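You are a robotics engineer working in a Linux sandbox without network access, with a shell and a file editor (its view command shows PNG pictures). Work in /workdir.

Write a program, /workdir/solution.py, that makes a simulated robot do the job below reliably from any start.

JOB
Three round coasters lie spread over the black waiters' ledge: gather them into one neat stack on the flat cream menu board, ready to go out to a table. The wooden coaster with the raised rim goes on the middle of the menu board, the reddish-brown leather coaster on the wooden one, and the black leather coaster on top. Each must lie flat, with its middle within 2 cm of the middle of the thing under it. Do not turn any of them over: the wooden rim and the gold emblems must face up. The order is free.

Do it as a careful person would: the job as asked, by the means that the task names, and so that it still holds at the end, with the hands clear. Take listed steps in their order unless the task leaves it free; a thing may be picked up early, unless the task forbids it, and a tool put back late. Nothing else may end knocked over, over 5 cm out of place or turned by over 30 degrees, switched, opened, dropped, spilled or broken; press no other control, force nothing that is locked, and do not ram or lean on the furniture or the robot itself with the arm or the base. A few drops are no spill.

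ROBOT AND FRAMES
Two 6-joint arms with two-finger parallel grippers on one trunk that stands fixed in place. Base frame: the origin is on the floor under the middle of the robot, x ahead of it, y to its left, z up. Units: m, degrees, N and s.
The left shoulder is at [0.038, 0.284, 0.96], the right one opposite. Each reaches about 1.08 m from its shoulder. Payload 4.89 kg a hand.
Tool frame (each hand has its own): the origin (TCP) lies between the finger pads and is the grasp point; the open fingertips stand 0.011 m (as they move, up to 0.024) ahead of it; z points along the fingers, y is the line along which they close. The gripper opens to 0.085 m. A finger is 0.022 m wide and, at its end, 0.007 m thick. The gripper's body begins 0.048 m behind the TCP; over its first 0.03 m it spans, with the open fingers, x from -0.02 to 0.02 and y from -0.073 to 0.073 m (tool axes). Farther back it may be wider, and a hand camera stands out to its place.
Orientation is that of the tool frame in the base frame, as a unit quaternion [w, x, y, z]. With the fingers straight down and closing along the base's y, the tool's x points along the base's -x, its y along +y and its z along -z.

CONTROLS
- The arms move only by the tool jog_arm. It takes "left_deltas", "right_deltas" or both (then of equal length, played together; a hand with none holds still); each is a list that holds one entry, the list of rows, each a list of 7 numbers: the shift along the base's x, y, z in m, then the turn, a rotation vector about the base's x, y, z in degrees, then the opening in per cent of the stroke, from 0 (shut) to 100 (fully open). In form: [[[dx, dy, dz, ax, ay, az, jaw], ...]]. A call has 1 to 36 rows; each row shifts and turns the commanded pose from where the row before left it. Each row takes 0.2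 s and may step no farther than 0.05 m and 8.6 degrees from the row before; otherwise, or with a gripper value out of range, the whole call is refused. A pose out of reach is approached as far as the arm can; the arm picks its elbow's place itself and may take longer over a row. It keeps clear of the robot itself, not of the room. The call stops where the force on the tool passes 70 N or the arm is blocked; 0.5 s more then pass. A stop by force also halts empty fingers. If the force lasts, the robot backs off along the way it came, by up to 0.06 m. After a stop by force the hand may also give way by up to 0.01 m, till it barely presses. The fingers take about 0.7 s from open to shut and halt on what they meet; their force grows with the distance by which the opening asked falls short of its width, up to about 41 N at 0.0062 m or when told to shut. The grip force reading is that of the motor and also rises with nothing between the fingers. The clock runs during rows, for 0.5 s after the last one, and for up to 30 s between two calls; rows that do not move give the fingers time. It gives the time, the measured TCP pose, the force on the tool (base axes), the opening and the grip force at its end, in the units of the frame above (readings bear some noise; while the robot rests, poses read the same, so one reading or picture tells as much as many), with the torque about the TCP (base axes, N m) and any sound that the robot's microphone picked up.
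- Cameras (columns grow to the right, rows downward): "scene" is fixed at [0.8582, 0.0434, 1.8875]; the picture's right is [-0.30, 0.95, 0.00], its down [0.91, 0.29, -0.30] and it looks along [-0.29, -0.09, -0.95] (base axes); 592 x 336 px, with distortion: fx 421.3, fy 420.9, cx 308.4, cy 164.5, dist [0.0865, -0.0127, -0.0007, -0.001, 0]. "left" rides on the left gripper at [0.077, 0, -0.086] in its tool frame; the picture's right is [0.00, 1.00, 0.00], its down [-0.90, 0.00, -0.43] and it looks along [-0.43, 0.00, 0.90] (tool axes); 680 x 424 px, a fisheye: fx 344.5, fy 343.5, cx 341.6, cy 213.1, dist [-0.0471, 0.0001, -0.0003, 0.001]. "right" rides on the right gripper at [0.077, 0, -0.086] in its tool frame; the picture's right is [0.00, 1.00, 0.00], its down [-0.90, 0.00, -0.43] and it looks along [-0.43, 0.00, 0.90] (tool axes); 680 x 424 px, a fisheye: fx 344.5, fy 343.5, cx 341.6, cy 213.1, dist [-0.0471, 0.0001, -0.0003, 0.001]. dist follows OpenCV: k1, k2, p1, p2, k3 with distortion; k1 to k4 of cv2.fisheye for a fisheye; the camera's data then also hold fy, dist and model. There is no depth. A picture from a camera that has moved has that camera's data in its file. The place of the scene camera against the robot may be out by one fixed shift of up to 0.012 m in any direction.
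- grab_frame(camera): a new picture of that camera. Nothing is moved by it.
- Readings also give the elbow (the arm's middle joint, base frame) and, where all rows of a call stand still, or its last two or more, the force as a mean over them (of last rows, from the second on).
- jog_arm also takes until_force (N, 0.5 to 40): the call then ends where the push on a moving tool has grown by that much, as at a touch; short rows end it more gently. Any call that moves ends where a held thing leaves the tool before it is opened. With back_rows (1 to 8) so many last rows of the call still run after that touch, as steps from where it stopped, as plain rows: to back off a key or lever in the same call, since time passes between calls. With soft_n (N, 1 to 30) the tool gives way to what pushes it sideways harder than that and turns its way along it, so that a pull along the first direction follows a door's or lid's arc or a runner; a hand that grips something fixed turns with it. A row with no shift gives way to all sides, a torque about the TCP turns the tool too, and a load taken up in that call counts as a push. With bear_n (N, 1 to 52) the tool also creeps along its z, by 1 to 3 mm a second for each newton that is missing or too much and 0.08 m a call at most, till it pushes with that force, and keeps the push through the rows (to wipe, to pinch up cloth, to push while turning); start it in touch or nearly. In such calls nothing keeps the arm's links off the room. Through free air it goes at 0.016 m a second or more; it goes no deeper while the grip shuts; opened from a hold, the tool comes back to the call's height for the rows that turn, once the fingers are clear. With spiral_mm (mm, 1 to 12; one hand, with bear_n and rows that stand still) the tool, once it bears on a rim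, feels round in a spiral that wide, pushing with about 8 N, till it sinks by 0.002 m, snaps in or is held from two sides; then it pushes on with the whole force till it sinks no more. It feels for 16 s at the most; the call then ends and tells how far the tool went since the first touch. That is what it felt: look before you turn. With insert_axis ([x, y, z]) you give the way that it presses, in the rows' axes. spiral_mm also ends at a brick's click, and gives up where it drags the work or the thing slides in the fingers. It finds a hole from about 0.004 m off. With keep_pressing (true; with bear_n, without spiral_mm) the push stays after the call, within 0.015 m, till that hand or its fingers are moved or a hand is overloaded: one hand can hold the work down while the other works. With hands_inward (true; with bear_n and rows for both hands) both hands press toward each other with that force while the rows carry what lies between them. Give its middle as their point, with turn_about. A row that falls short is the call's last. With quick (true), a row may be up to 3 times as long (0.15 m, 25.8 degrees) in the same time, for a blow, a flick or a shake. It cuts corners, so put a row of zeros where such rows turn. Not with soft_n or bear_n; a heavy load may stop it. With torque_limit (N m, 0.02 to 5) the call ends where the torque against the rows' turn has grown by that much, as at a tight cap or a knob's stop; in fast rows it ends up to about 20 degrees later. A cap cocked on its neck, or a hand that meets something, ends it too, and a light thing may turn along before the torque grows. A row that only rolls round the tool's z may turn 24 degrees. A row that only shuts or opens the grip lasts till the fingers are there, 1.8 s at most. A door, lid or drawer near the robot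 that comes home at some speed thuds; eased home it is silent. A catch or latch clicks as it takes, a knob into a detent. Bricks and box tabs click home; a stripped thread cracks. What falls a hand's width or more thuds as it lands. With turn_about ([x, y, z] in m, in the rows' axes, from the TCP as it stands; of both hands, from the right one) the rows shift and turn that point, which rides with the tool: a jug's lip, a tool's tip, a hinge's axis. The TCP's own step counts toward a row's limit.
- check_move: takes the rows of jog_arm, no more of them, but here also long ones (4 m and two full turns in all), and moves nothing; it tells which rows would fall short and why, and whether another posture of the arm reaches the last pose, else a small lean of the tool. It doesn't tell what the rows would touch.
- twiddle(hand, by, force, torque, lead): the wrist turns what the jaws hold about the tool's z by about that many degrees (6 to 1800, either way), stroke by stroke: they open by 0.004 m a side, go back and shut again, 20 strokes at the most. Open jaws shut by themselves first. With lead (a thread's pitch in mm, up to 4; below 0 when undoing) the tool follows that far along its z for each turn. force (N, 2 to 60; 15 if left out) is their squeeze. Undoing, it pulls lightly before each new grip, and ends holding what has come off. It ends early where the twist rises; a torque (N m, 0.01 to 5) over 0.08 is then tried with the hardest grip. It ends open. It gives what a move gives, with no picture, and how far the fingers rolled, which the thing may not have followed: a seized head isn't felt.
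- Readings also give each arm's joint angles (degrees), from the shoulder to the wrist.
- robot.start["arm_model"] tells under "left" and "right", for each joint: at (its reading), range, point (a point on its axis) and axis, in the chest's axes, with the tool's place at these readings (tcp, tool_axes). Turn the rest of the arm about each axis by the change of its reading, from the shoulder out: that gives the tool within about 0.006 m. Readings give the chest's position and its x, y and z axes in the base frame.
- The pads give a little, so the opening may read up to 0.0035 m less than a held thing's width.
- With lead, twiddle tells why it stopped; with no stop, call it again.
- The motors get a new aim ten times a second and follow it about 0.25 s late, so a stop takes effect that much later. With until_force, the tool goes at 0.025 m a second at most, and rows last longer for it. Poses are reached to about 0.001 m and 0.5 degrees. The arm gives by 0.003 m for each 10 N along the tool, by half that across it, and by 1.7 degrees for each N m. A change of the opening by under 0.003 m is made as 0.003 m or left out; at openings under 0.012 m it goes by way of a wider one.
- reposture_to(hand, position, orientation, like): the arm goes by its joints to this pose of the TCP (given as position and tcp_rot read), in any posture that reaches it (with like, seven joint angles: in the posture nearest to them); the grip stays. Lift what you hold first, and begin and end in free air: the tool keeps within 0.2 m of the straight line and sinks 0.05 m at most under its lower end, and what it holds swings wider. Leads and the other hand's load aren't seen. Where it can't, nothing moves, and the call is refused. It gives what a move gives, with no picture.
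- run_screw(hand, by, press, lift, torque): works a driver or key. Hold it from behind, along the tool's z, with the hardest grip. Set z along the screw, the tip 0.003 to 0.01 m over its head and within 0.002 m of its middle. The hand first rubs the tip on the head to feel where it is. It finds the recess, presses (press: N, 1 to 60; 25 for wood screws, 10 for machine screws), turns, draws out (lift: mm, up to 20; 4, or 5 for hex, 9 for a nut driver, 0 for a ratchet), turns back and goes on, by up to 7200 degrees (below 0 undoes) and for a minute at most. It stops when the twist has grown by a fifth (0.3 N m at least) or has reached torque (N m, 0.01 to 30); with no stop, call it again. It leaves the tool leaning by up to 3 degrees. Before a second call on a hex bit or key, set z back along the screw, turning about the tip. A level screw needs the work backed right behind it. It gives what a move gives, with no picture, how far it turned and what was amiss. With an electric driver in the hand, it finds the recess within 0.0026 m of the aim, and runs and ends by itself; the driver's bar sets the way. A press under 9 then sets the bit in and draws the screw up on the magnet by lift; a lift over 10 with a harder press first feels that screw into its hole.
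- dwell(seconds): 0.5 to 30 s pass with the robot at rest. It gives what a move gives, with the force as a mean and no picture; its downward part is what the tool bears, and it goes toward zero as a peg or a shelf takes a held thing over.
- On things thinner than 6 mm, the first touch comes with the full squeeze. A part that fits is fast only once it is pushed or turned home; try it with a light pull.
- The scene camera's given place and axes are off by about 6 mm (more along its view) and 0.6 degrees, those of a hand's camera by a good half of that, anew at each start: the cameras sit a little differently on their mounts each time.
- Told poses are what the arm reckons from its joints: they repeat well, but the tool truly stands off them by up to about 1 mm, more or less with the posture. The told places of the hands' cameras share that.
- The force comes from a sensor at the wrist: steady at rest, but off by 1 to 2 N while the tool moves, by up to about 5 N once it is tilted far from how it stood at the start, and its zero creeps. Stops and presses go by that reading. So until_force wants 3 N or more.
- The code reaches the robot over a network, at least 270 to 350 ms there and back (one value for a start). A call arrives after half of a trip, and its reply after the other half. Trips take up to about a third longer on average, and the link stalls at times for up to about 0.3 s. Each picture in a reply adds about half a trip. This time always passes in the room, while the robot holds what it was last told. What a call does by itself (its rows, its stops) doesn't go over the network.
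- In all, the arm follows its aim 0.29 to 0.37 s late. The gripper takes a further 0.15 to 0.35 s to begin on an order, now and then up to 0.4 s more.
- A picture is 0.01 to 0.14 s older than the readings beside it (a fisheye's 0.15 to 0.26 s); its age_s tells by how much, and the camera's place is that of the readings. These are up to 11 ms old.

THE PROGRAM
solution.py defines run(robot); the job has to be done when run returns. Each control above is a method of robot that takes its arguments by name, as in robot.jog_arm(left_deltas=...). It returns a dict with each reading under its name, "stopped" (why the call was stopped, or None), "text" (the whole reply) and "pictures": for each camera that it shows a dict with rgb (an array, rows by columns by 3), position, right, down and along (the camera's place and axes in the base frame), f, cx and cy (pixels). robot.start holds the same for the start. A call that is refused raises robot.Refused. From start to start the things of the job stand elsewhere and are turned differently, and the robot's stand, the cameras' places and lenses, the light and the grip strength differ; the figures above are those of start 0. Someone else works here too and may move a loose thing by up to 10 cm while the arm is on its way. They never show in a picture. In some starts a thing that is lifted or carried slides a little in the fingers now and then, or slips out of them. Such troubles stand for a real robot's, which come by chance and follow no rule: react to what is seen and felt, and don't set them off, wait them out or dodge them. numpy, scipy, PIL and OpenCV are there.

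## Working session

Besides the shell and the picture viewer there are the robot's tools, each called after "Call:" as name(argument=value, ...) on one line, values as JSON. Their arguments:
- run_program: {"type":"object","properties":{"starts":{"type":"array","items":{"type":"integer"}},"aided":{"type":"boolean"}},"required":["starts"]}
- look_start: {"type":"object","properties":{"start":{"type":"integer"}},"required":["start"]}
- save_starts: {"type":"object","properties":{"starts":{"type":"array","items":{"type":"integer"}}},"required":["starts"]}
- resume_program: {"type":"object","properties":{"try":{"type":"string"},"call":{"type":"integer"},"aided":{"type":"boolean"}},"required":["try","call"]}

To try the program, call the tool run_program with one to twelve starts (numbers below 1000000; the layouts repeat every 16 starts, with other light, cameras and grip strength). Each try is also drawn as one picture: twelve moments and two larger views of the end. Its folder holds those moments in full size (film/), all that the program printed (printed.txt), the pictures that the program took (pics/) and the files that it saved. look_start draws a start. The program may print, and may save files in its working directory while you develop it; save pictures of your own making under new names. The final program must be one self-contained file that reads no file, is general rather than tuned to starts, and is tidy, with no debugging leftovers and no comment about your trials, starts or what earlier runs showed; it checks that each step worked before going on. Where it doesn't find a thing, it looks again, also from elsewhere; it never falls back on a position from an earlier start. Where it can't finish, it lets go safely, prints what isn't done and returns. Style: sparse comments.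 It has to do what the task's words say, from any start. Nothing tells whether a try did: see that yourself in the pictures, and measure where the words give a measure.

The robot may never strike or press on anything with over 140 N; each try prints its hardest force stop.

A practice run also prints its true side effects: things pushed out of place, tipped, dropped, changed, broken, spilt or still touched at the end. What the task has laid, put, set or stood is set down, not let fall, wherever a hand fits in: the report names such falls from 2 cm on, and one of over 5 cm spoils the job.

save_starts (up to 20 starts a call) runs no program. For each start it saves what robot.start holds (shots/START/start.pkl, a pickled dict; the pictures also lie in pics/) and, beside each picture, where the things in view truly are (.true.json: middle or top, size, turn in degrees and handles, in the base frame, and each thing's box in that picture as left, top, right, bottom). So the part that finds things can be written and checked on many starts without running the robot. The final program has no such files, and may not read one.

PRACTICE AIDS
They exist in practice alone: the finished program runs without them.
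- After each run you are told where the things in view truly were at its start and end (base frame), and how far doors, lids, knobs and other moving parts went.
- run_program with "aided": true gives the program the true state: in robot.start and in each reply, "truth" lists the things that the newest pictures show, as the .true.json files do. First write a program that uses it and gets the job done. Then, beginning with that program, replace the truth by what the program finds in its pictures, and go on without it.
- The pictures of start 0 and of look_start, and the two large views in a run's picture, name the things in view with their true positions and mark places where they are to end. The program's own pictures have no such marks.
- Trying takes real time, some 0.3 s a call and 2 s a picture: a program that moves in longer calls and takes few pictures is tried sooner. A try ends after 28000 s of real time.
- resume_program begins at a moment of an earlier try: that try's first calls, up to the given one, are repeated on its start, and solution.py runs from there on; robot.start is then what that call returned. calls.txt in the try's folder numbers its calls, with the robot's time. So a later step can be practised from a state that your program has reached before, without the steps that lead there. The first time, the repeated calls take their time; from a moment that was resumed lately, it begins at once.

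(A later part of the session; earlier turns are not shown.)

```bash
cd /workdir && ls && cat build.sh && cat p_head.py p_room.py p_plan.py
```

```text
__pycache__
build.sh
e1.py
e10.py
e11.py
e2.py
e3.py
e4.py
e5.py
e6.py
e7.py
e8.py
e9.py
lib.py
mont.py
p_debug.py
p_head.py
p_job.py
p_plan.py
p_room.py
p_vision.py
pics
runs
shots
solution.py
st.py
start0
tp.py
tp2.py
tr.py
tv.py
v
vis.py
#!/bin/bash
cd /workdir; cat p_head.py p_vision.py p_room.py p_plan.py p_job.py $@ > solution.py; python3 -m py_compile solution.py && wc -l solution.py
"""Stack three coasters on the menu board.

All three are wider than the jaws. The wooden one is carried between both hands;
a leather one is pinched by its edge, a little short of its widest part.
"""
from collections import Counter, defaultdict, namedtuple

import cv2
import numpy as np
from scipy import ndimage
from scipy.spatial import Delaunay
from scipy.spatial.transform import Rotation

LEDGE_Z = 0.95
THIN = 0.004
WOOD_H = 0.017
WOOD_R = 0.061
LEATHER_R = 0.047
RING_R = 0.041
BOARD_HALF = np.array([0.105, 0.055])
AREA = (0.32, 1.04, -0.46, 0.54)

RADIUS = {'wood': WOOD_R, 'red': LEATHER_R, 'black': LEATHER_R}
HEIGHT = {'board': THIN, 'wood': WOOD_H, 'red': THIN, 'black': THIN}
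UNDER = {'wood': 'board', 'red': 'wood', 'black': 'red'}
LEATHER = ('red', 'black')
LABEL = {'board': 'menu board', 'wood': 'wooden coaster',
         'red': 'reddish-brown coaster', 'black': 'black coaster'}

HANDS = ('left', 'right')
ARM_ROOT = {'left': np.array([0.06, 0.42, 0.96]), 'right': np.array([0.06, -0.42, 0.96])}
PARK = {'left': np.array([0.45, 0.45, 1.22]), 'right': np.array([0.45, -0.45, 1.22])}
UP = np.array([0.0, 0.0, 1.0])
STROKE = 0.085
ROOMY = 0.03
CAMERA = np.array([0.077, 0.0, -0.086])

Thing = namedtuple('Thing', 'xy angle quality')


def unit(deg):
    return np.array([np.cos(np.radians(deg)), np.sin(np.radians(deg))])


def bearing(v):
    return float(np.degrees(np.arctan2(v[1], v[0])))


def at(xy, z):
    xy = np.asarray(xy, float)
    return np.concatenate([xy, np.broadcast_to(z, xy.shape[:-1])[..., None]], -1)


def dist(a, b):
    return np.linalg.norm(np.asarray(a) - b, axis=-1)


# ---------------------------------------------------------------- room and arms

def tall_points(pics):
    """Points that stand well above the ledge, by a plane sweep over three views."""
    ref = pics[1]
    eye = np.asarray(ref['position'])
    ground = at(grid((eye[0], eye[0] + 1.0, eye[1] - 0.5, eye[1] + 0.8), 0.003), LEDGE_Z)
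    rays = ground - eye
    greys = [cv2.GaussianBlur(np.sqrt(p['rgb'].astype(np.float32).mean(2) + 8), (0, 0), 0.9)
             for p in pics]

    def mean(a):
        return cv2.blur(a, (9, 9))

    def view(i, scale):
        grey, ok = sample(pics[i], eye + rays * scale, greys[i])
        m = mean(grey)
        return grey, m, mean(grey * grey) - m * m + 0.004, mean(ok.astype(np.float32)) > 0.99

    g0, m0, v0, ok0 = view(1, 1)
    scales = 1 / np.linspace(0.45, 2.3, 56)
    match = np.array([np.minimum(*[(mean(g * g0) - m * m0) / np.sqrt(v * v0) * (ok & ok0)
                                   for g, m, v, ok in (view(0, s), view(2, s))])
                      for s in scales])
    level, best = match.argmax(0), match.max(0)
    rival = np.where(np.abs(np.arange(len(scales))[:, None, None] - level) > 4, match, -1).max(0)
    points = eye + rays * scales[level][..., None]
    tall = (best > 0.82) & (best - rival > 0.1) & (points[..., 2] > LEDGE_Z + 0.045)
    tall &= level < len(scales) - 1
    return points[ndimage.binary_opening(tall, np.ones((3, 3)))]


class Room:
    """Distance to whatever stands on the ledge."""
    CELL = 0.01
    ORIGIN = np.array([0.2, -0.7, LEDGE_Z])
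    SHAPE = (110, 150, 45)

    def __init__(self, points):
        cells = np.round((points - self.ORIGIN) / self.CELL).astype(int)
        cells = cells[((cells >= 0) & (cells < self.SHAPE)).all(1)]
        counts = np.zeros(self.SHAPE)
        np.add.at(counts, tuple(cells.T), 1)
        crowd = ndimage.uniform_filter(counts.sum(2), 13) * 13**2
        solid = (counts > 0) & (crowd > 100)[..., None]
        solid = np.logical_or.accumulate(solid[..., ::-1], 2)[..., ::-1]
        bridge = dist(grid((-6, 7, -6, 7), 1), 0) <= 6
        solid |= ndimage.binary_closing(solid, bridge[..., None])
        solid[-1, -1, 0] = True
        self.field = ndimage.distance_transform_edt(~solid) * self.CELL

    def gap(self, points):
        cells = np.moveaxis((points - self.ORIGIN) / self.CELL, -1, 0)
        return ndimage.map_coordinates(self.field, cells, order=1, mode='nearest')

    def slack(self, hand, tcp, rot, width):
        """Least of the arm's spare reach and the room's gap to hand, camera and wrist."""
        wide = width / 2
        balls = np.array([(0, s * y, z, r) for s in (-1, 1) for y, z, r in (
            (wide + 0.004, 0.005, 0.014), (wide + 0.01, -0.03, 0.02),
            (0.035 + 0.4 * wide, -0.065, 0.024), (0.035, -0.095, 0.028))]
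            + [(0, 0, -0.12, 0.045), (0, 0, -0.17, 0.045), (0.083, 0, -0.097, 0.034)])
        gaps = self.gap(tcp[..., None, :] + rot.apply(balls[:, :3])) - balls[:, 3]
        housings, spare = wrist(hand, tcp, rot)
        return np.min([gaps.min(-1), self.gap(housings).min(0) - 0.06, spare], 0)

    def route(self, hand, start, goal):
        """Poses from start to goal, bowed up or aside as far as the room asks."""
        angles = np.array([heading_and_lean(rot) for _, rot in (start, goal)])
        count = max(3, dist(start[0], goal[0]) / 0.03, np.ptp(angles, axis=0).max() / 6)
        t = np.linspace(0, 1, int(count) + 2)[1:, None]
        rots = [attitude(*a) for a in angles[0] + t * (angles[1] - angles[0])]
        bows = np.vstack([at(grid((-0.2, 0.11, -0.1, 0.11), 0.05).reshape(-1, 2), z)
                          for z in (0, 0.06, 0.12)])
        tcps = (start[0] + t * (goal[0] - start[0]))[:, None] + (4 * t * (1 - t))[:, None] * bows
        slack = np.min([self.slack(hand, tcp, rot, STROKE) for tcp, rot in zip(tcps, rots)], 0)
        best = np.argmax(slack.clip(max=ROOMY) - 0.03 * dist(bows, 0))
        return list(zip(tcps[:, best], rots))

    def viewpoint(self, xy, turn):
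        """A hand and a pose for it from which its camera sees xy well."""
        views = []
        for back, height, lean in ((0.13, 0.27, 0), (0.19, 0.28, 8), (0.27, 0.31, 16)):
            for hand in HANDS if xy[1] > -0.11 else HANDS[::-1]:
                heading = bearing(xy - ARM_ROOT[hand][:2]) + turn
                pose = camera_pose(at(xy - back * unit(heading), LEDGE_Z + height), heading, lean)
                views.append((min(self.slack(hand, *pose, STROKE), ROOMY), hand, pose))
        return max(views, key=lambda v: v[0])[1:]


def wrist(hand, tcp, rot):
    """Middles of the three wrist housings, and the reach that the arm has to spare."""
    shoulder = ARM_ROOT[hand]
    side = np.sign(shoulder[1])
    along = rot.apply(UP)
    outer = tcp - 0.242 * along
    d = outer - shoulder
    pan = np.arctan2(d[..., 1], d[..., 0]) + side * np.arcsin(0.134 / dist(d[..., :2], 0).clip(0.14))
    normal = np.stack([-np.sin(pan), np.cos(pan), 0 * pan], -1)
    link = np.cross(along, normal)
    middle = outer - 0.1 * link / dist(link, 0)[..., None]
    spare = 0.817 - dist(middle + 0.134 * side * normal, shoulder)
    return np.array([outer, middle, middle + 0.127 * side * normal]), spare


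def attitude(heading, lean=0.0):
    """Fingers down and tipped forward by lean; the camera trails behind the heading."""
    return Rotation.from_euler('ZY', [heading, 180 - lean], degrees=True)


def heading_and_lean(rot):
    across = rot.apply([0, 1, 0])
    heading = bearing([across[1], -across[0]])
    return heading, np.degrees(np.arcsin(rot.apply(UP)[:2] @ unit(heading)))


def camera_pose(position, heading, lean):
    rot = attitude(heading, lean)
    return position - rot.apply(CAMERA), rot


def tip_length(width):
    return np.sqrt(0.057**2 - (width / 2 - 0.006)**2) - 0.0327


def fork_pose(xy, radius, heading, lean, width, tip_z, back=0.0):
    """Pose at which both fingers' front edges touch a disc, with their lowest point at tip_z."""
    s, c = np.sin(np.radians(lean)), np.cos(np.radians(lean))
    tip = tip_length(width)
    behind = np.sqrt(radius**2 - width**2 / 4) + 0.011 * c + tip * s + back
    return at(xy - behind * unit(heading), tip_z + 0.011 * s + tip * c), attitude(heading, lean)


# ---------------------------------------------------------------- planning

WOOD_JAWS = {'left': 0.024, 'right': 0.066}

Carry = namedtuple('Carry', 'spot lean first_axis last_axis')


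def wood_fork(hand, xy, axis, lean, base, back=0.0, width=None):
    """The two hands face each other along axis, their fingertips on the wooden coaster's wall."""
    heading = axis if hand == 'left' else axis + 180
    tip_z = base + 0.012 - 0.022 * np.sin(np.radians(lean))
    return fork_pose(xy, WOOD_R, heading, lean, width or WOOD_JAWS[hand], tip_z, back)


def leather_fork(xy, heading, tip_z, back=0.0):
    return fork_pose(xy, LEATHER_R, heading, 0, STROKE, tip_z, back)


def drag_pose(xy, top):
    """Shut fingertips on a thing's top."""
    return at(xy + 0.002 * unit(20), top + 0.026), attitude(20, 20)


class Layout:
    """The things where they were last seen, and the ways to move them."""

    def __init__(self, things, room=None):
        self.things, self.room = things, room
        self.on_ledge = []
        self.wood_set_at = None

    def xy(self, name):
        return self.things[name].xy

    def bottom_up(self):
        """Of two leather coasters that overlap, the one seen more fully lies on top."""
        return sorted(self.things,
                      key=lambda n: (n != 'board', n != 'wood', self.things[n].quality, n == 'black'))

    def outside(self, name, xy):
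        thing = self.things[name]
        if name != 'board':
            return dist(xy, thing.xy) - RADIUS[name]
        local = (xy - thing.xy) @ np.c_[unit(thing.angle), unit(thing.angle + 90)]
        return (np.abs(local) - BOARD_HALF).max(-1)

    def level(self, xy, without=None):
        """Height of the surface at xy, perhaps with one thing taken away."""
        z = np.full(xy.shape[:-1], LEDGE_Z)
        for name in self.bottom_up():
            if name != without:
                z[self.outside(name, xy) < 0] = self.top(name)
        return z

    def base(self, name):
        """Height of whatever is under a thing's middle."""
        order = self.bottom_up()
        under = [n for n in order[:order.index(name)] if self.outside(n, self.xy(name)) < 0]
        return self.top(under[-1]) if under else LEDGE_Z

    def top(self, name):
        return self.base(name) + HEIGHT[name]

    def locate(self, pic, centre=None):
        """The things that a picture shows round centre, each at the height of what it lies on."""
        area = AREA if centre is None else (centre[:, None] + (-0.2, 0.2)).ravel()
        wood_z = LEDGE_Z + WOOD_H
        ring_z = LEDGE_Z + THIN if centre is None else np.clip(self.level(centre), LEDGE_Z + THIN, wood_z)
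        found = dict(sorted(find_rings(pic, area, ring_z), key=lambda ring: ring[1].quality),
                     board=find_board(pic, area), wood=find_wood(pic, area, wood_z))
        found = {name: thing for name, thing in found.items() if thing}
        pile = Layout({**self.unseen(), **found})
        eye = np.asarray(pic['position'])
        for name, thing in found.items():
            taken = {'board': LEDGE_Z + THIN, 'wood': wood_z}.get(name, ring_z)
            scale = (eye[2] - pile.top(name)) / (eye[2] - taken)
            found[name] = thing._replace(xy=eye[:2] + (thing.xy - eye[:2]) * scale)
        return found

    def unseen(self):
        return {name: thing._replace(quality=0) for name, thing in self.things.items()}

    def update(self, pic, centre):
        """Take in a close picture; gives the names of the things that it accounts for."""
        found, old = self.locate(pic, centre), self.things
        if 'wood' in found and self.wood_set_at is not None:
            # The hands know better than the camera where they set the wooden coaster down.
            wood = found['wood'].xy
            if dist(wood, self.wood_set_at) < 0.012:
                found.update({n: t._replace(xy=t.xy + self.wood_set_at - wood)
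                              for n, t in found.items() if dist(t.xy, wood) < WOOD_R})
        if found.keys() >= {'wood', 'black'} and 'red' not in found:
            offset = old['red'].xy - old['wood'].xy
            covered = Thing(found['wood'].xy + offset, 0, 0)
            if dist(offset, 0) < 0.03 and dist(covered.xy, found['black'].xy) < LEATHER_R:
                found['red'] = covered
        self.things = self.unseen()
        for name, thing in found.items():
            if dist(thing.xy, centre) < 0.09 or dist(thing.xy, old[name].xy) > 0.02:
                self.things[name] = thing
        return found.keys()

    def skim(self, name, start, goal):
        """Points for a carried leather coaster, just above whatever it passes."""
        way = np.linspace(start, goal, int(dist(start, goal) / 0.012) + 2)
        z = np.max([np.where(self.outside(n, way) < 0.09, self.top(n), LEDGE_Z)
                    for n in self.things if n != name], 0)
        return at(way, z + 0.01)

    def free_radius(self, xy, without):
        gaps = [self.outside(n, xy) for n in self.things if n != without]
        return np.min([*gaps, self.room.gap(at(xy, LEDGE_Z + 0.02))], 0)

    def free_spots(self, name, margin):
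        """Empty places between the points where things have lain, and so on the ledge."""
        board = self.things['board']
        known = [*self.on_ledge, *(board.xy + s * unit(board.angle) for s in (-0.04, 0, 0.04))]
        spots = grid(AREA, 0.012).reshape(-1, 2)
        spots = spots[Delaunay(known, qhull_options='QJ').find_simplex(spots) >= 0]
        return spots[self.free_radius(spots, name) > RADIUS[name] + margin]

    def plan_wood(self, drag_cost):
        """Where to drag the wooden coaster and how to carry it on from there, or None."""
        start, goal = self.xy('wood'), self.xy('board')
        spots = np.vstack([start, self.free_spots('wood', 0.004)])
        spots = spots[dist(spots, start) < 0.3]
        way = np.linspace(start, spots, 12)
        free = self.free_radius(way, 'wood').clip(max=WOOD_R + 0.02)
        drag = self.room.slack('right', *drag_pose(way, self.top('wood')), 0.012).min(0)
        drag[free.min(0) < min(free[0, 0], WOOD_R) - 0.004] = -1
        drag[0] = ROOMY
        far = dist(spots, start)
        effort = 0.05 * far + (far > 0) * (drag_cost + 0.3 * (WOOD_R + 0.02 - free[-1]))

        way = np.linspace(spots, goal, 12)
        disc = self.room.gap(at(way, LEDGE_Z + 0.02)) - WOOD_R
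        axes = np.arange(-150, -25, 5)
        ends = grid((0, len(axes)) * 2, 1).reshape(-1, 2)
        turning = np.linspace(ends[:, 0], ends[:, 1], len(way)).round().astype(int)
        twist = np.abs(axes[ends] + 80).sum(1) + 4 * np.ptp(axes[ends], axis=1)
        plans = []
        for lean, penalty in ((15, 0), (24, 0.016)):
            table = np.array([
                np.min([disc, *(self.room.slack(h, *wood_fork(h, way, a, lean, LEDGE_Z + 0.008), STROKE)
                                for h in HANDS)], 0) for a in axes])
            carry = table[turning, np.arange(len(way))[:, None]].min(0)
            slack = np.minimum(carry, drag).clip(max=ROOMY)
            score = np.where(slack > 0.002, slack - effort - 3e-5 * twist[:, None] - penalty, -1)
            e, s = np.unravel_index(score.argmax(), score.shape)
            if score[e, s] > -1:
                plans.append((score[e, s], Carry(spots[s], lean, *axes[ends[e]])))
        return max(plans, key=lambda p: p[0])[1] if plans else None

    def plan_leather(self, name, goal, failed=()):
        """Hand and heading that suit both ends, or None."""
        start, base = self.xy(name), self.base(name)
        way = np.linspace(start, goal, 10)
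        feet = grid((-0.06, -0.003, 0.036, 0.058), 0.005).reshape(-1, 2)
        feet = np.vstack([feet, feet * (1, -1)])
        nose = unit(np.arange(-70, 71, 10)).T * LEATHER_R + (0.016, 0)
        plans = []
        for hand in HANDS:
            for heading in range(-150, 151, 10):
                slack = self.room.slack(hand, *leather_fork(way, heading, LEDGE_Z + 0.03), STROKE).min()
                frame = np.array([unit(heading), unit(heading + 90)])
                steps = self.level(start + feet @ frame, name) - base
                blocked = self.level(start + nose @ frame, name) > base + 0.001
                cost = (12 * np.mean(steps > 0.001) + np.mean(steps < -0.001) + 1.5 * blocked.mean()
                        + 60 * max(ROOMY - slack, 0) + (heading / 100)**2
                        + 0.6 * sum(abs(heading - h) < 25 for h in failed))
                if slack > 0.005:
                    plans.append((cost, hand, heading))
        return min(plans)[1:] if plans else None
```

```bash
cd /workdir && cat p_job.py
```

```text
# ---------------------------------------------------------------- motion

class Miss(Exception):
    """A step did not work; it may when tried again."""


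class Stuck(Exception):
    """The job cannot go on."""


class Body:
    def __init__(self, robot):
        self.robot, self.last = robot, robot.start
        self.jaws = dict.fromkeys(HANDS, STROKE)

    def read(self, hand, key):
        return np.array(self.last[f'{hand}_{key}'])

    def pose(self, hand):
        w, *xyz = self.read(hand, 'tcp_rot')
        return self.read(hand, 'position'), Rotation.from_quat([*xyz, w])

    def picture(self, camera):
        return self.robot.grab_frame(camera=camera)['pictures'][camera]

    def follow(self, paths, step, until_force=None):
        """Play the steps between each hand's poses, hands together; gives why it stopped early."""
        rows = {hand: [] for hand in paths}
        for i in range(1, len(next(iter(paths.values())))):
            legs = {hand: np.r_[p[i][0] - p[i - 1][0], (p[i][1] * p[i - 1][1].inv()).as_rotvec(degrees=True)]
                    for hand, p in paths.items()}
            count = 1 + int(max(max(dist(leg[:3], 0) / step, dist(leg[3:], 0) / 8) for leg in legs.values()))
            for hand, leg in legs.items():
                rows[hand] += [leg / count] * count
        rows = {hand: [[*map(float, row), 100 * self.jaws[hand] / STROKE] for row in (*r, np.zeros(6))]
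                for hand, r in rows.items()}
        guard = {'until_force': until_force} if until_force else {}
        for i in range(0, len(next(iter(rows.values()))), 36):
            self.last = self.robot.jog_arm(**{f'{h}_deltas': [r[i:i + 36]] for h, r in rows.items()}, **guard)
            if self.last['stopped']:
                return self.last['stopped']
        return None

    def move(self, poses, step, until_force=None):
        return self.follow({hand: [self.pose(hand), pose] for hand, pose in poses.items()}, step, until_force)

    def shift(self, shifts, step, until_force=None):
        still = Rotation.identity()
        return self.follow({hand: [(np.zeros(3), still), (d, still)] for hand, d in shifts.items()},
                           step, until_force)

    def grip(self, widths):
        self.jaws.update(widths)
        self.shift({hand: np.zeros(3) for hand in widths}, 1)

    def ahead(self, hand):
        return at(unit(heading_and_lean(self.pose(hand)[1])[0]), 0)

    def pinching(self, hand):
        return self.read(hand, 'grasp_force') > 6 and self.read(hand, 'opening') > 0.07

    def squeeze(self):
        """Force with which the two hands press against each other."""
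        return -np.mean([self.read(hand, 'force') @ self.ahead(hand) for hand in HANDS])


# ---------------------------------------------------------------- the job

LOOKOUTS = (('left', (0.46, 0.20, 1.37), -20), ('right', (0.50, -0.20, 1.37), 10),
            ('left', (0.32, 0.12, 1.30), -10), ('left', (0.62, 0.34, 1.37), -40),
            ('right', (0.62, -0.32, 1.37), 30), ('right', (0.42, -0.06, 1.30), 30))
MOST_TRIES = 9


class Job:
    def __init__(self, robot):
        self.body = Body(robot)
        self.layout = Layout({}, Room(np.zeros((0, 3))))
        self.holding = ()
        self.tries = Counter()
        self.failed_headings = defaultdict(list)
        self.done = set()

    def work(self):
        self.survey()
        while name := self.misplaced():
            self.tries[name] += 1
            if self.tries[name] > MOST_TRIES:
                raise Stuck(f'the {LABEL[name]} did not get to its place')
            try:
                self.advance(name)
            except Miss as miss:
                print(f'{LABEL[name]}: {miss}; looking again')
            self.let_go()

    def misplaced(self):
        """The lowest coaster that is not on the middle of the thing meant to be under it."""
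        seen = self.look('board')
        self.done, accepted = set(), self.done
        for name, under in UNDER.items():
            allowed = 0.015 if name in accepted or self.tries[name] > 2 else 0.009
            if name not in seen or dist(self.layout.xy(name), self.layout.xy(under)) > allowed:
                return name
            self.done.add(name)
        return None

    def advance(self, name):
        layout = self.layout
        self.look(name)
        goal = layout.xy(UNDER[name])
        for other in layout.bottom_up()[::-1]:
            if other in LEATHER and self.in_the_way(other, name, goal):
                self.look(other)
                return self.set_aside(other)
        return self.place_wood() if name == 'wood' else self.place_leather(name, goal, UNDER[name])

    def in_the_way(self, other, name, goal):
        layout = self.layout
        if name == 'wood':
            riding = layout.outside('wood', layout.xy(other)) < -0.04
            return not riding and min(layout.outside(other, np.array([goal, layout.xy('wood')]))) < WOOD_R
        return name == 'red' and other == 'black' and layout.outside(other, goal) < WOOD_R

    # -- getting about and looking

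    def travel(self, hand, pose):
        body = self.body
        start = body.pose(hand)
        if dist(start[0], pose[0]) > 0.003 or (start[1].inv() * pose[1]).magnitude() > 0.02:
            stopped = body.follow({hand: [start, *self.layout.room.route(hand, start, pose)]}, 0.045)
            if stopped or dist(body.pose(hand)[0], pose[0]) > 0.03:
                print(f'the {hand} hand fell short of its way')

    def park(self, *hands):
        for hand in hands:
            self.travel(hand, (PARK[hand], attitude(0)))

    def travel_alone(self, hand, pose):
        self.park(*(h for h in HANDS if h != hand))
        self.travel(hand, pose)

    def survey(self):
        layout, pictures = self.layout, self.body.robot.start['pictures']
        for camera in ('scene', *HANDS):
            layout.things.update(layout.locate(pictures[camera]))
        for name in LABEL:
            if name not in layout.things:
                self.search(name)
        wood, board = layout.xy('wood'), layout.xy('board')
        eye = np.array([max(wood[0], board[0]) - 0.22, (wood[1] + board[1]) / 2 - 0.08, 1.38])
        views = []
        for side in (0, 0.04, 0.08):
            self.travel_alone('right', camera_pose(eye + (0, side, 0), 10, 22))
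            views.append(self.body.picture('right'))
        layout.room = Room(tall_points(views))
        layout.on_ledge = [thing.xy for thing in layout.things.values()]

    def search(self, name):
        self.park(*HANDS)
        for camera, eye, heading in (('scene', None, None), *LOOKOUTS):
            if eye:
                self.travel_alone(camera, camera_pose(np.array(eye), heading, 0))
            found = self.layout.locate(self.body.picture(camera))
            if name in found:
                self.layout.things[name] = found[name]
                return
        raise Stuck(f'the {LABEL[name]} is nowhere to be seen')

    def look(self, name):
        """See a thing from close by; gives the names of all that the picture accounts for."""
        layout = self.layout
        for attempt, turn in enumerate((0, 35, -35, 70, 0)):
            centre = layout.xy(name)
            hand, pose = layout.room.viewpoint(centre, turn)
            self.travel_alone(hand, pose)
            seen = layout.update(self.body.picture(hand), centre)
            if name in seen and dist(layout.xy(name), centre) < 0.06:
                return seen
            if name not in seen and attempt % 2 == 0:
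                self.search(name)
        raise Stuck(f'the {LABEL[name]} cannot be made out from close by')

    def confirm(self, name, *hands):
        """A last look from the hands, just before they go down."""
        before = self.layout.xy(name)
        for hand in hands:
            if name in self.layout.update(self.body.picture(hand), before):
                if dist(self.layout.xy(name), before) < 0.015:
                    return
                break
        raise Miss('it is no longer where it was')

    def watch(self, name):
        """Gives a function that tells how far the scene camera has since seen a thing move."""
        def place():
            return self.layout.locate(self.body.picture('scene'), centre).get(name)

        def drift():
            now = place() if first else None
            return now.xy - first.xy if now and dist(now.xy, first.xy) > 0.012 else np.zeros(2)

        centre = self.layout.xy(name)
        first = place()
        return drift

    def let_go(self):
        """Lower what is held till it rests, then open, back away and rise."""
        body = self.body
        if self.holding:
            drop = min(body.pose(h)[0][2] for h in self.holding) - LEDGE_Z - 0.009
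            body.shift(dict.fromkeys(self.holding, -drop * UP), 0.002, until_force=3.5)
            self.holding = ()
        low = [h for h in HANDS if body.pose(h)[0][2] < LEDGE_Z + 0.075]
        if low:
            body.shift(dict.fromkeys(low, 0.001 * UP), 0.002)
        body.grip(dict.fromkeys(HANDS, STROKE))
        if low:
            body.shift({h: 0.002 * UP - 0.009 * body.ahead(h) for h in low}, 0.004)
            body.shift({h: (LEDGE_Z + 0.08 - body.pose(h)[0][2]) * UP for h in low}, 0.02)

    # -- the wooden coaster

    def place_wood(self):
        layout = self.layout
        for drag_cost in (0.006, 0.02, 0.04):
            carry = layout.plan_wood(drag_cost)
            if carry is None:
                raise Miss('there is no room for both hands')
            if dist(carry.spot, layout.xy('wood')) == 0:
                drift = self.watch('board')
                self.carry_wood(carry, *self.grip_wood(carry), drift)
                return
            self.drag_wood(carry.spot)
            self.look('wood')
        raise Miss('it does not follow the finger')

    def drag_wood(self, spot):
        body, layout = self.body, self.layout
        top = layout.top('wood')
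        self.travel_alone('right', drag_pose(layout.xy('wood') - 0.03 * unit(20), top + 0.06))
        self.confirm('wood', 'right')
        body.grip({'right': 0})
        wood = layout.xy('wood')
        early = body.move({'right': drag_pose(wood, top + 0.008)}, 0.01, until_force=5)
        if early or not body.shift({'right': -0.013 * UP}, 0.002, until_force=4):
            raise Miss('its top is not felt where it should be')
        body.shift({'right': -0.002 * UP}, 0.002)
        body.shift({'right': at(spot - wood, 0)}, 0.007)
        body.shift({'right': 0.012 * UP}, 0.004)
        layout.things['wood'] = layout.things['wood']._replace(xy=spot)
        self.let_go()

    def grip_wood(self, carry):
        """Clamp it between the hands; gives its place and the squeeze that was read without it."""
        body, layout = self.body, self.layout
        base, wide = layout.base('wood'), 0.076

        def fork(hand, height, back, width=None):
            return wood_fork(hand, layout.xy('wood'), carry.first_axis, carry.lean, base + height, back, width)

        self.travel('right', fork('right', 0.055, 0.012, wide))
        self.travel('left', fork('left', 0.055, 0.02))
        self.confirm('wood', 'right', 'left')
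        body.grip({'left': WOOD_JAWS['left'], 'right': wide})
        poses = {'left': fork('left', 0, 0.022), 'right': fork('right', 0, 0.012, wide)}
        if body.move(poses, 0.005, until_force=5):
            raise Miss('a finger met something on the way down')
        idle = body.squeeze()

        # Pushing it a little and narrowing the fingers centres it in the right hand.
        body.move({'right': fork('right', 0, -0.006, wide)}, 0.003)
        body.jaws['right'] = WOOD_JAWS['right'] + 0.003
        body.move({'right': fork('right', 0, -0.009)}, 0.001)
        if not body.shift({'left': 0.026 * body.ahead('left')}, 0.002, until_force=4):
            raise Miss('it is not between the hands')
        body.jaws['right'] = WOOD_JAWS['right']
        body.shift({h: 0.004 * body.ahead(h) for h in HANDS}, 0.002)
        self.holding = HANDS
        body.shift(dict.fromkeys(HANDS, 0.012 * UP), 0.004)
        return self.held_wood(carry.first_axis, carry.lean, idle), idle

    def held_wood(self, axis, lean, idle):
        if self.body.squeeze() - idle < 4:
            raise Miss('it slipped from between the hands')
        return np.mean([self.body.pose(h)[0] - wood_fork(h, np.zeros(2), axis, lean, 0)[0] for h in HANDS], 0)[:2]

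    def carry_wood(self, carry, here, idle, drift):
        layout, axis = self.layout, carry.first_axis
        goal = layout.xy('board')
        for _ in range(3):
            count = int(dist(here, goal) / 0.02) + 2
            way = list(zip(np.linspace(here, goal, count), np.linspace(axis, carry.last_axis, count)))
            self.body.follow({h: [wood_fork(h, xy, a, carry.lean, 0) for xy, a in way] for h in HANDS}, 0.008)
            axis = carry.last_axis
            here = self.held_wood(axis, carry.lean, idle)
            layout.things['wood'] = layout.things['wood']._replace(xy=here)
            goal = layout.xy('board') + drift()
            slack = min(layout.room.slack(h, *wood_fork(h, goal, axis, carry.lean, LEDGE_Z), STROKE)
                        for h in HANDS)
            if dist(here, goal) < 0.003 or slack < 0.01:
                break
        layout.wood_set_at = here

    # -- the leather coasters

    def set_aside(self, name, towards=None):
        layout = self.layout
        spots = layout.free_spots(name, 0.03)
        spots = spots[dist(spots, layout.xy('board')) > 0.14]
        towards = layout.xy(name) if towards is None else towards
        for spot in spots[np.argsort(dist(spots, towards))][:40:4]:
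            if layout.plan_leather(name, spot):
                return self.place_leather(name, spot)
        raise Miss('there is no free place for the ' + LABEL[name])

    def place_leather(self, name, goal, onto=None):
        body, layout = self.body, self.layout
        plan = layout.plan_leather(name, goal, self.failed_headings[name])
        if plan is None:
            return self.set_aside(name, goal)
        hand, heading = plan
        drift = self.watch('wood') if onto else lambda: 0
        self.failed_headings[name].append(heading)
        self.pinch(name, hand, heading)
        self.failed_headings[name].clear()

        reach = at(0.029 * unit(heading), -tip_length(0.081))
        target = goal
        for short in (0.16, 0, 0):
            tcp, rot = body.pose(hand)
            way = layout.skim(name, (tcp + reach)[:2], target)
            way = way[(dist(way[:, :2], target) >= short) | (np.arange(len(way)) == 0)]
            body.follow({hand: [(tcp, rot), *((p - reach, rot) for p in way)]}, 0.013)
            here = (body.pose(hand)[0] + reach)[:2]
            layout.things[name] = layout.things[name]._replace(xy=here)
            if not body.pinching(hand):
                self.holding = ()
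                raise Miss('it slipped from the fingers')
            moved, target = goal + drift() - target, goal + drift()
            if dist(here, target) < 0.003:
                break

    def pinch(self, name, hand, heading):
        body, layout = self.body, self.layout
        base = layout.base(name)
        self.travel_alone(hand, leather_fork(layout.xy(name), heading, base + 0.055, 0.014))
        self.confirm(name, hand)
        if body.move({hand: leather_fork(layout.xy(name), heading, base + 0.007, 0.014)}, 0.005, until_force=5):
            raise Miss('a finger met something on the way down')
        landed = self.touch_down(hand, base)
        body.shift({hand: 0.025 * body.ahead(hand)}, 0.002, until_force=10)
        if not landed:
            self.touch_down(hand, base)
        body.grip({hand: 0.0805})
        if not body.pinching(hand):
            raise Miss('the fingers did not catch it')
        self.holding = (hand,)

    def touch_down(self, hand, base):
        """Bring the open fingertips just clear of the surface; tells whether they felt it."""
        body = self.body
        level = base + tip_length(STROKE)
        touched = body.shift({hand: (level - 0.0025 - body.pose(hand)[0][2]) * UP}, 0.002, until_force=4)
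        body.shift({hand: (0.0003 if touched else 0.003) * UP}, 0.002)
        return bool(touched)


def run(robot):
    job = Job(robot)
    try:
        job.work()
    except (Stuck, robot.Refused) as trouble:
        print(f'Giving up: {trouble}.')
    job.let_go()
    job.park(*HANDS)
    for name, under in UNDER.items():
        print(f'{"Done" if name in job.done else "NOT done"}: the {LABEL[name]} on the {LABEL[under]}.')
```

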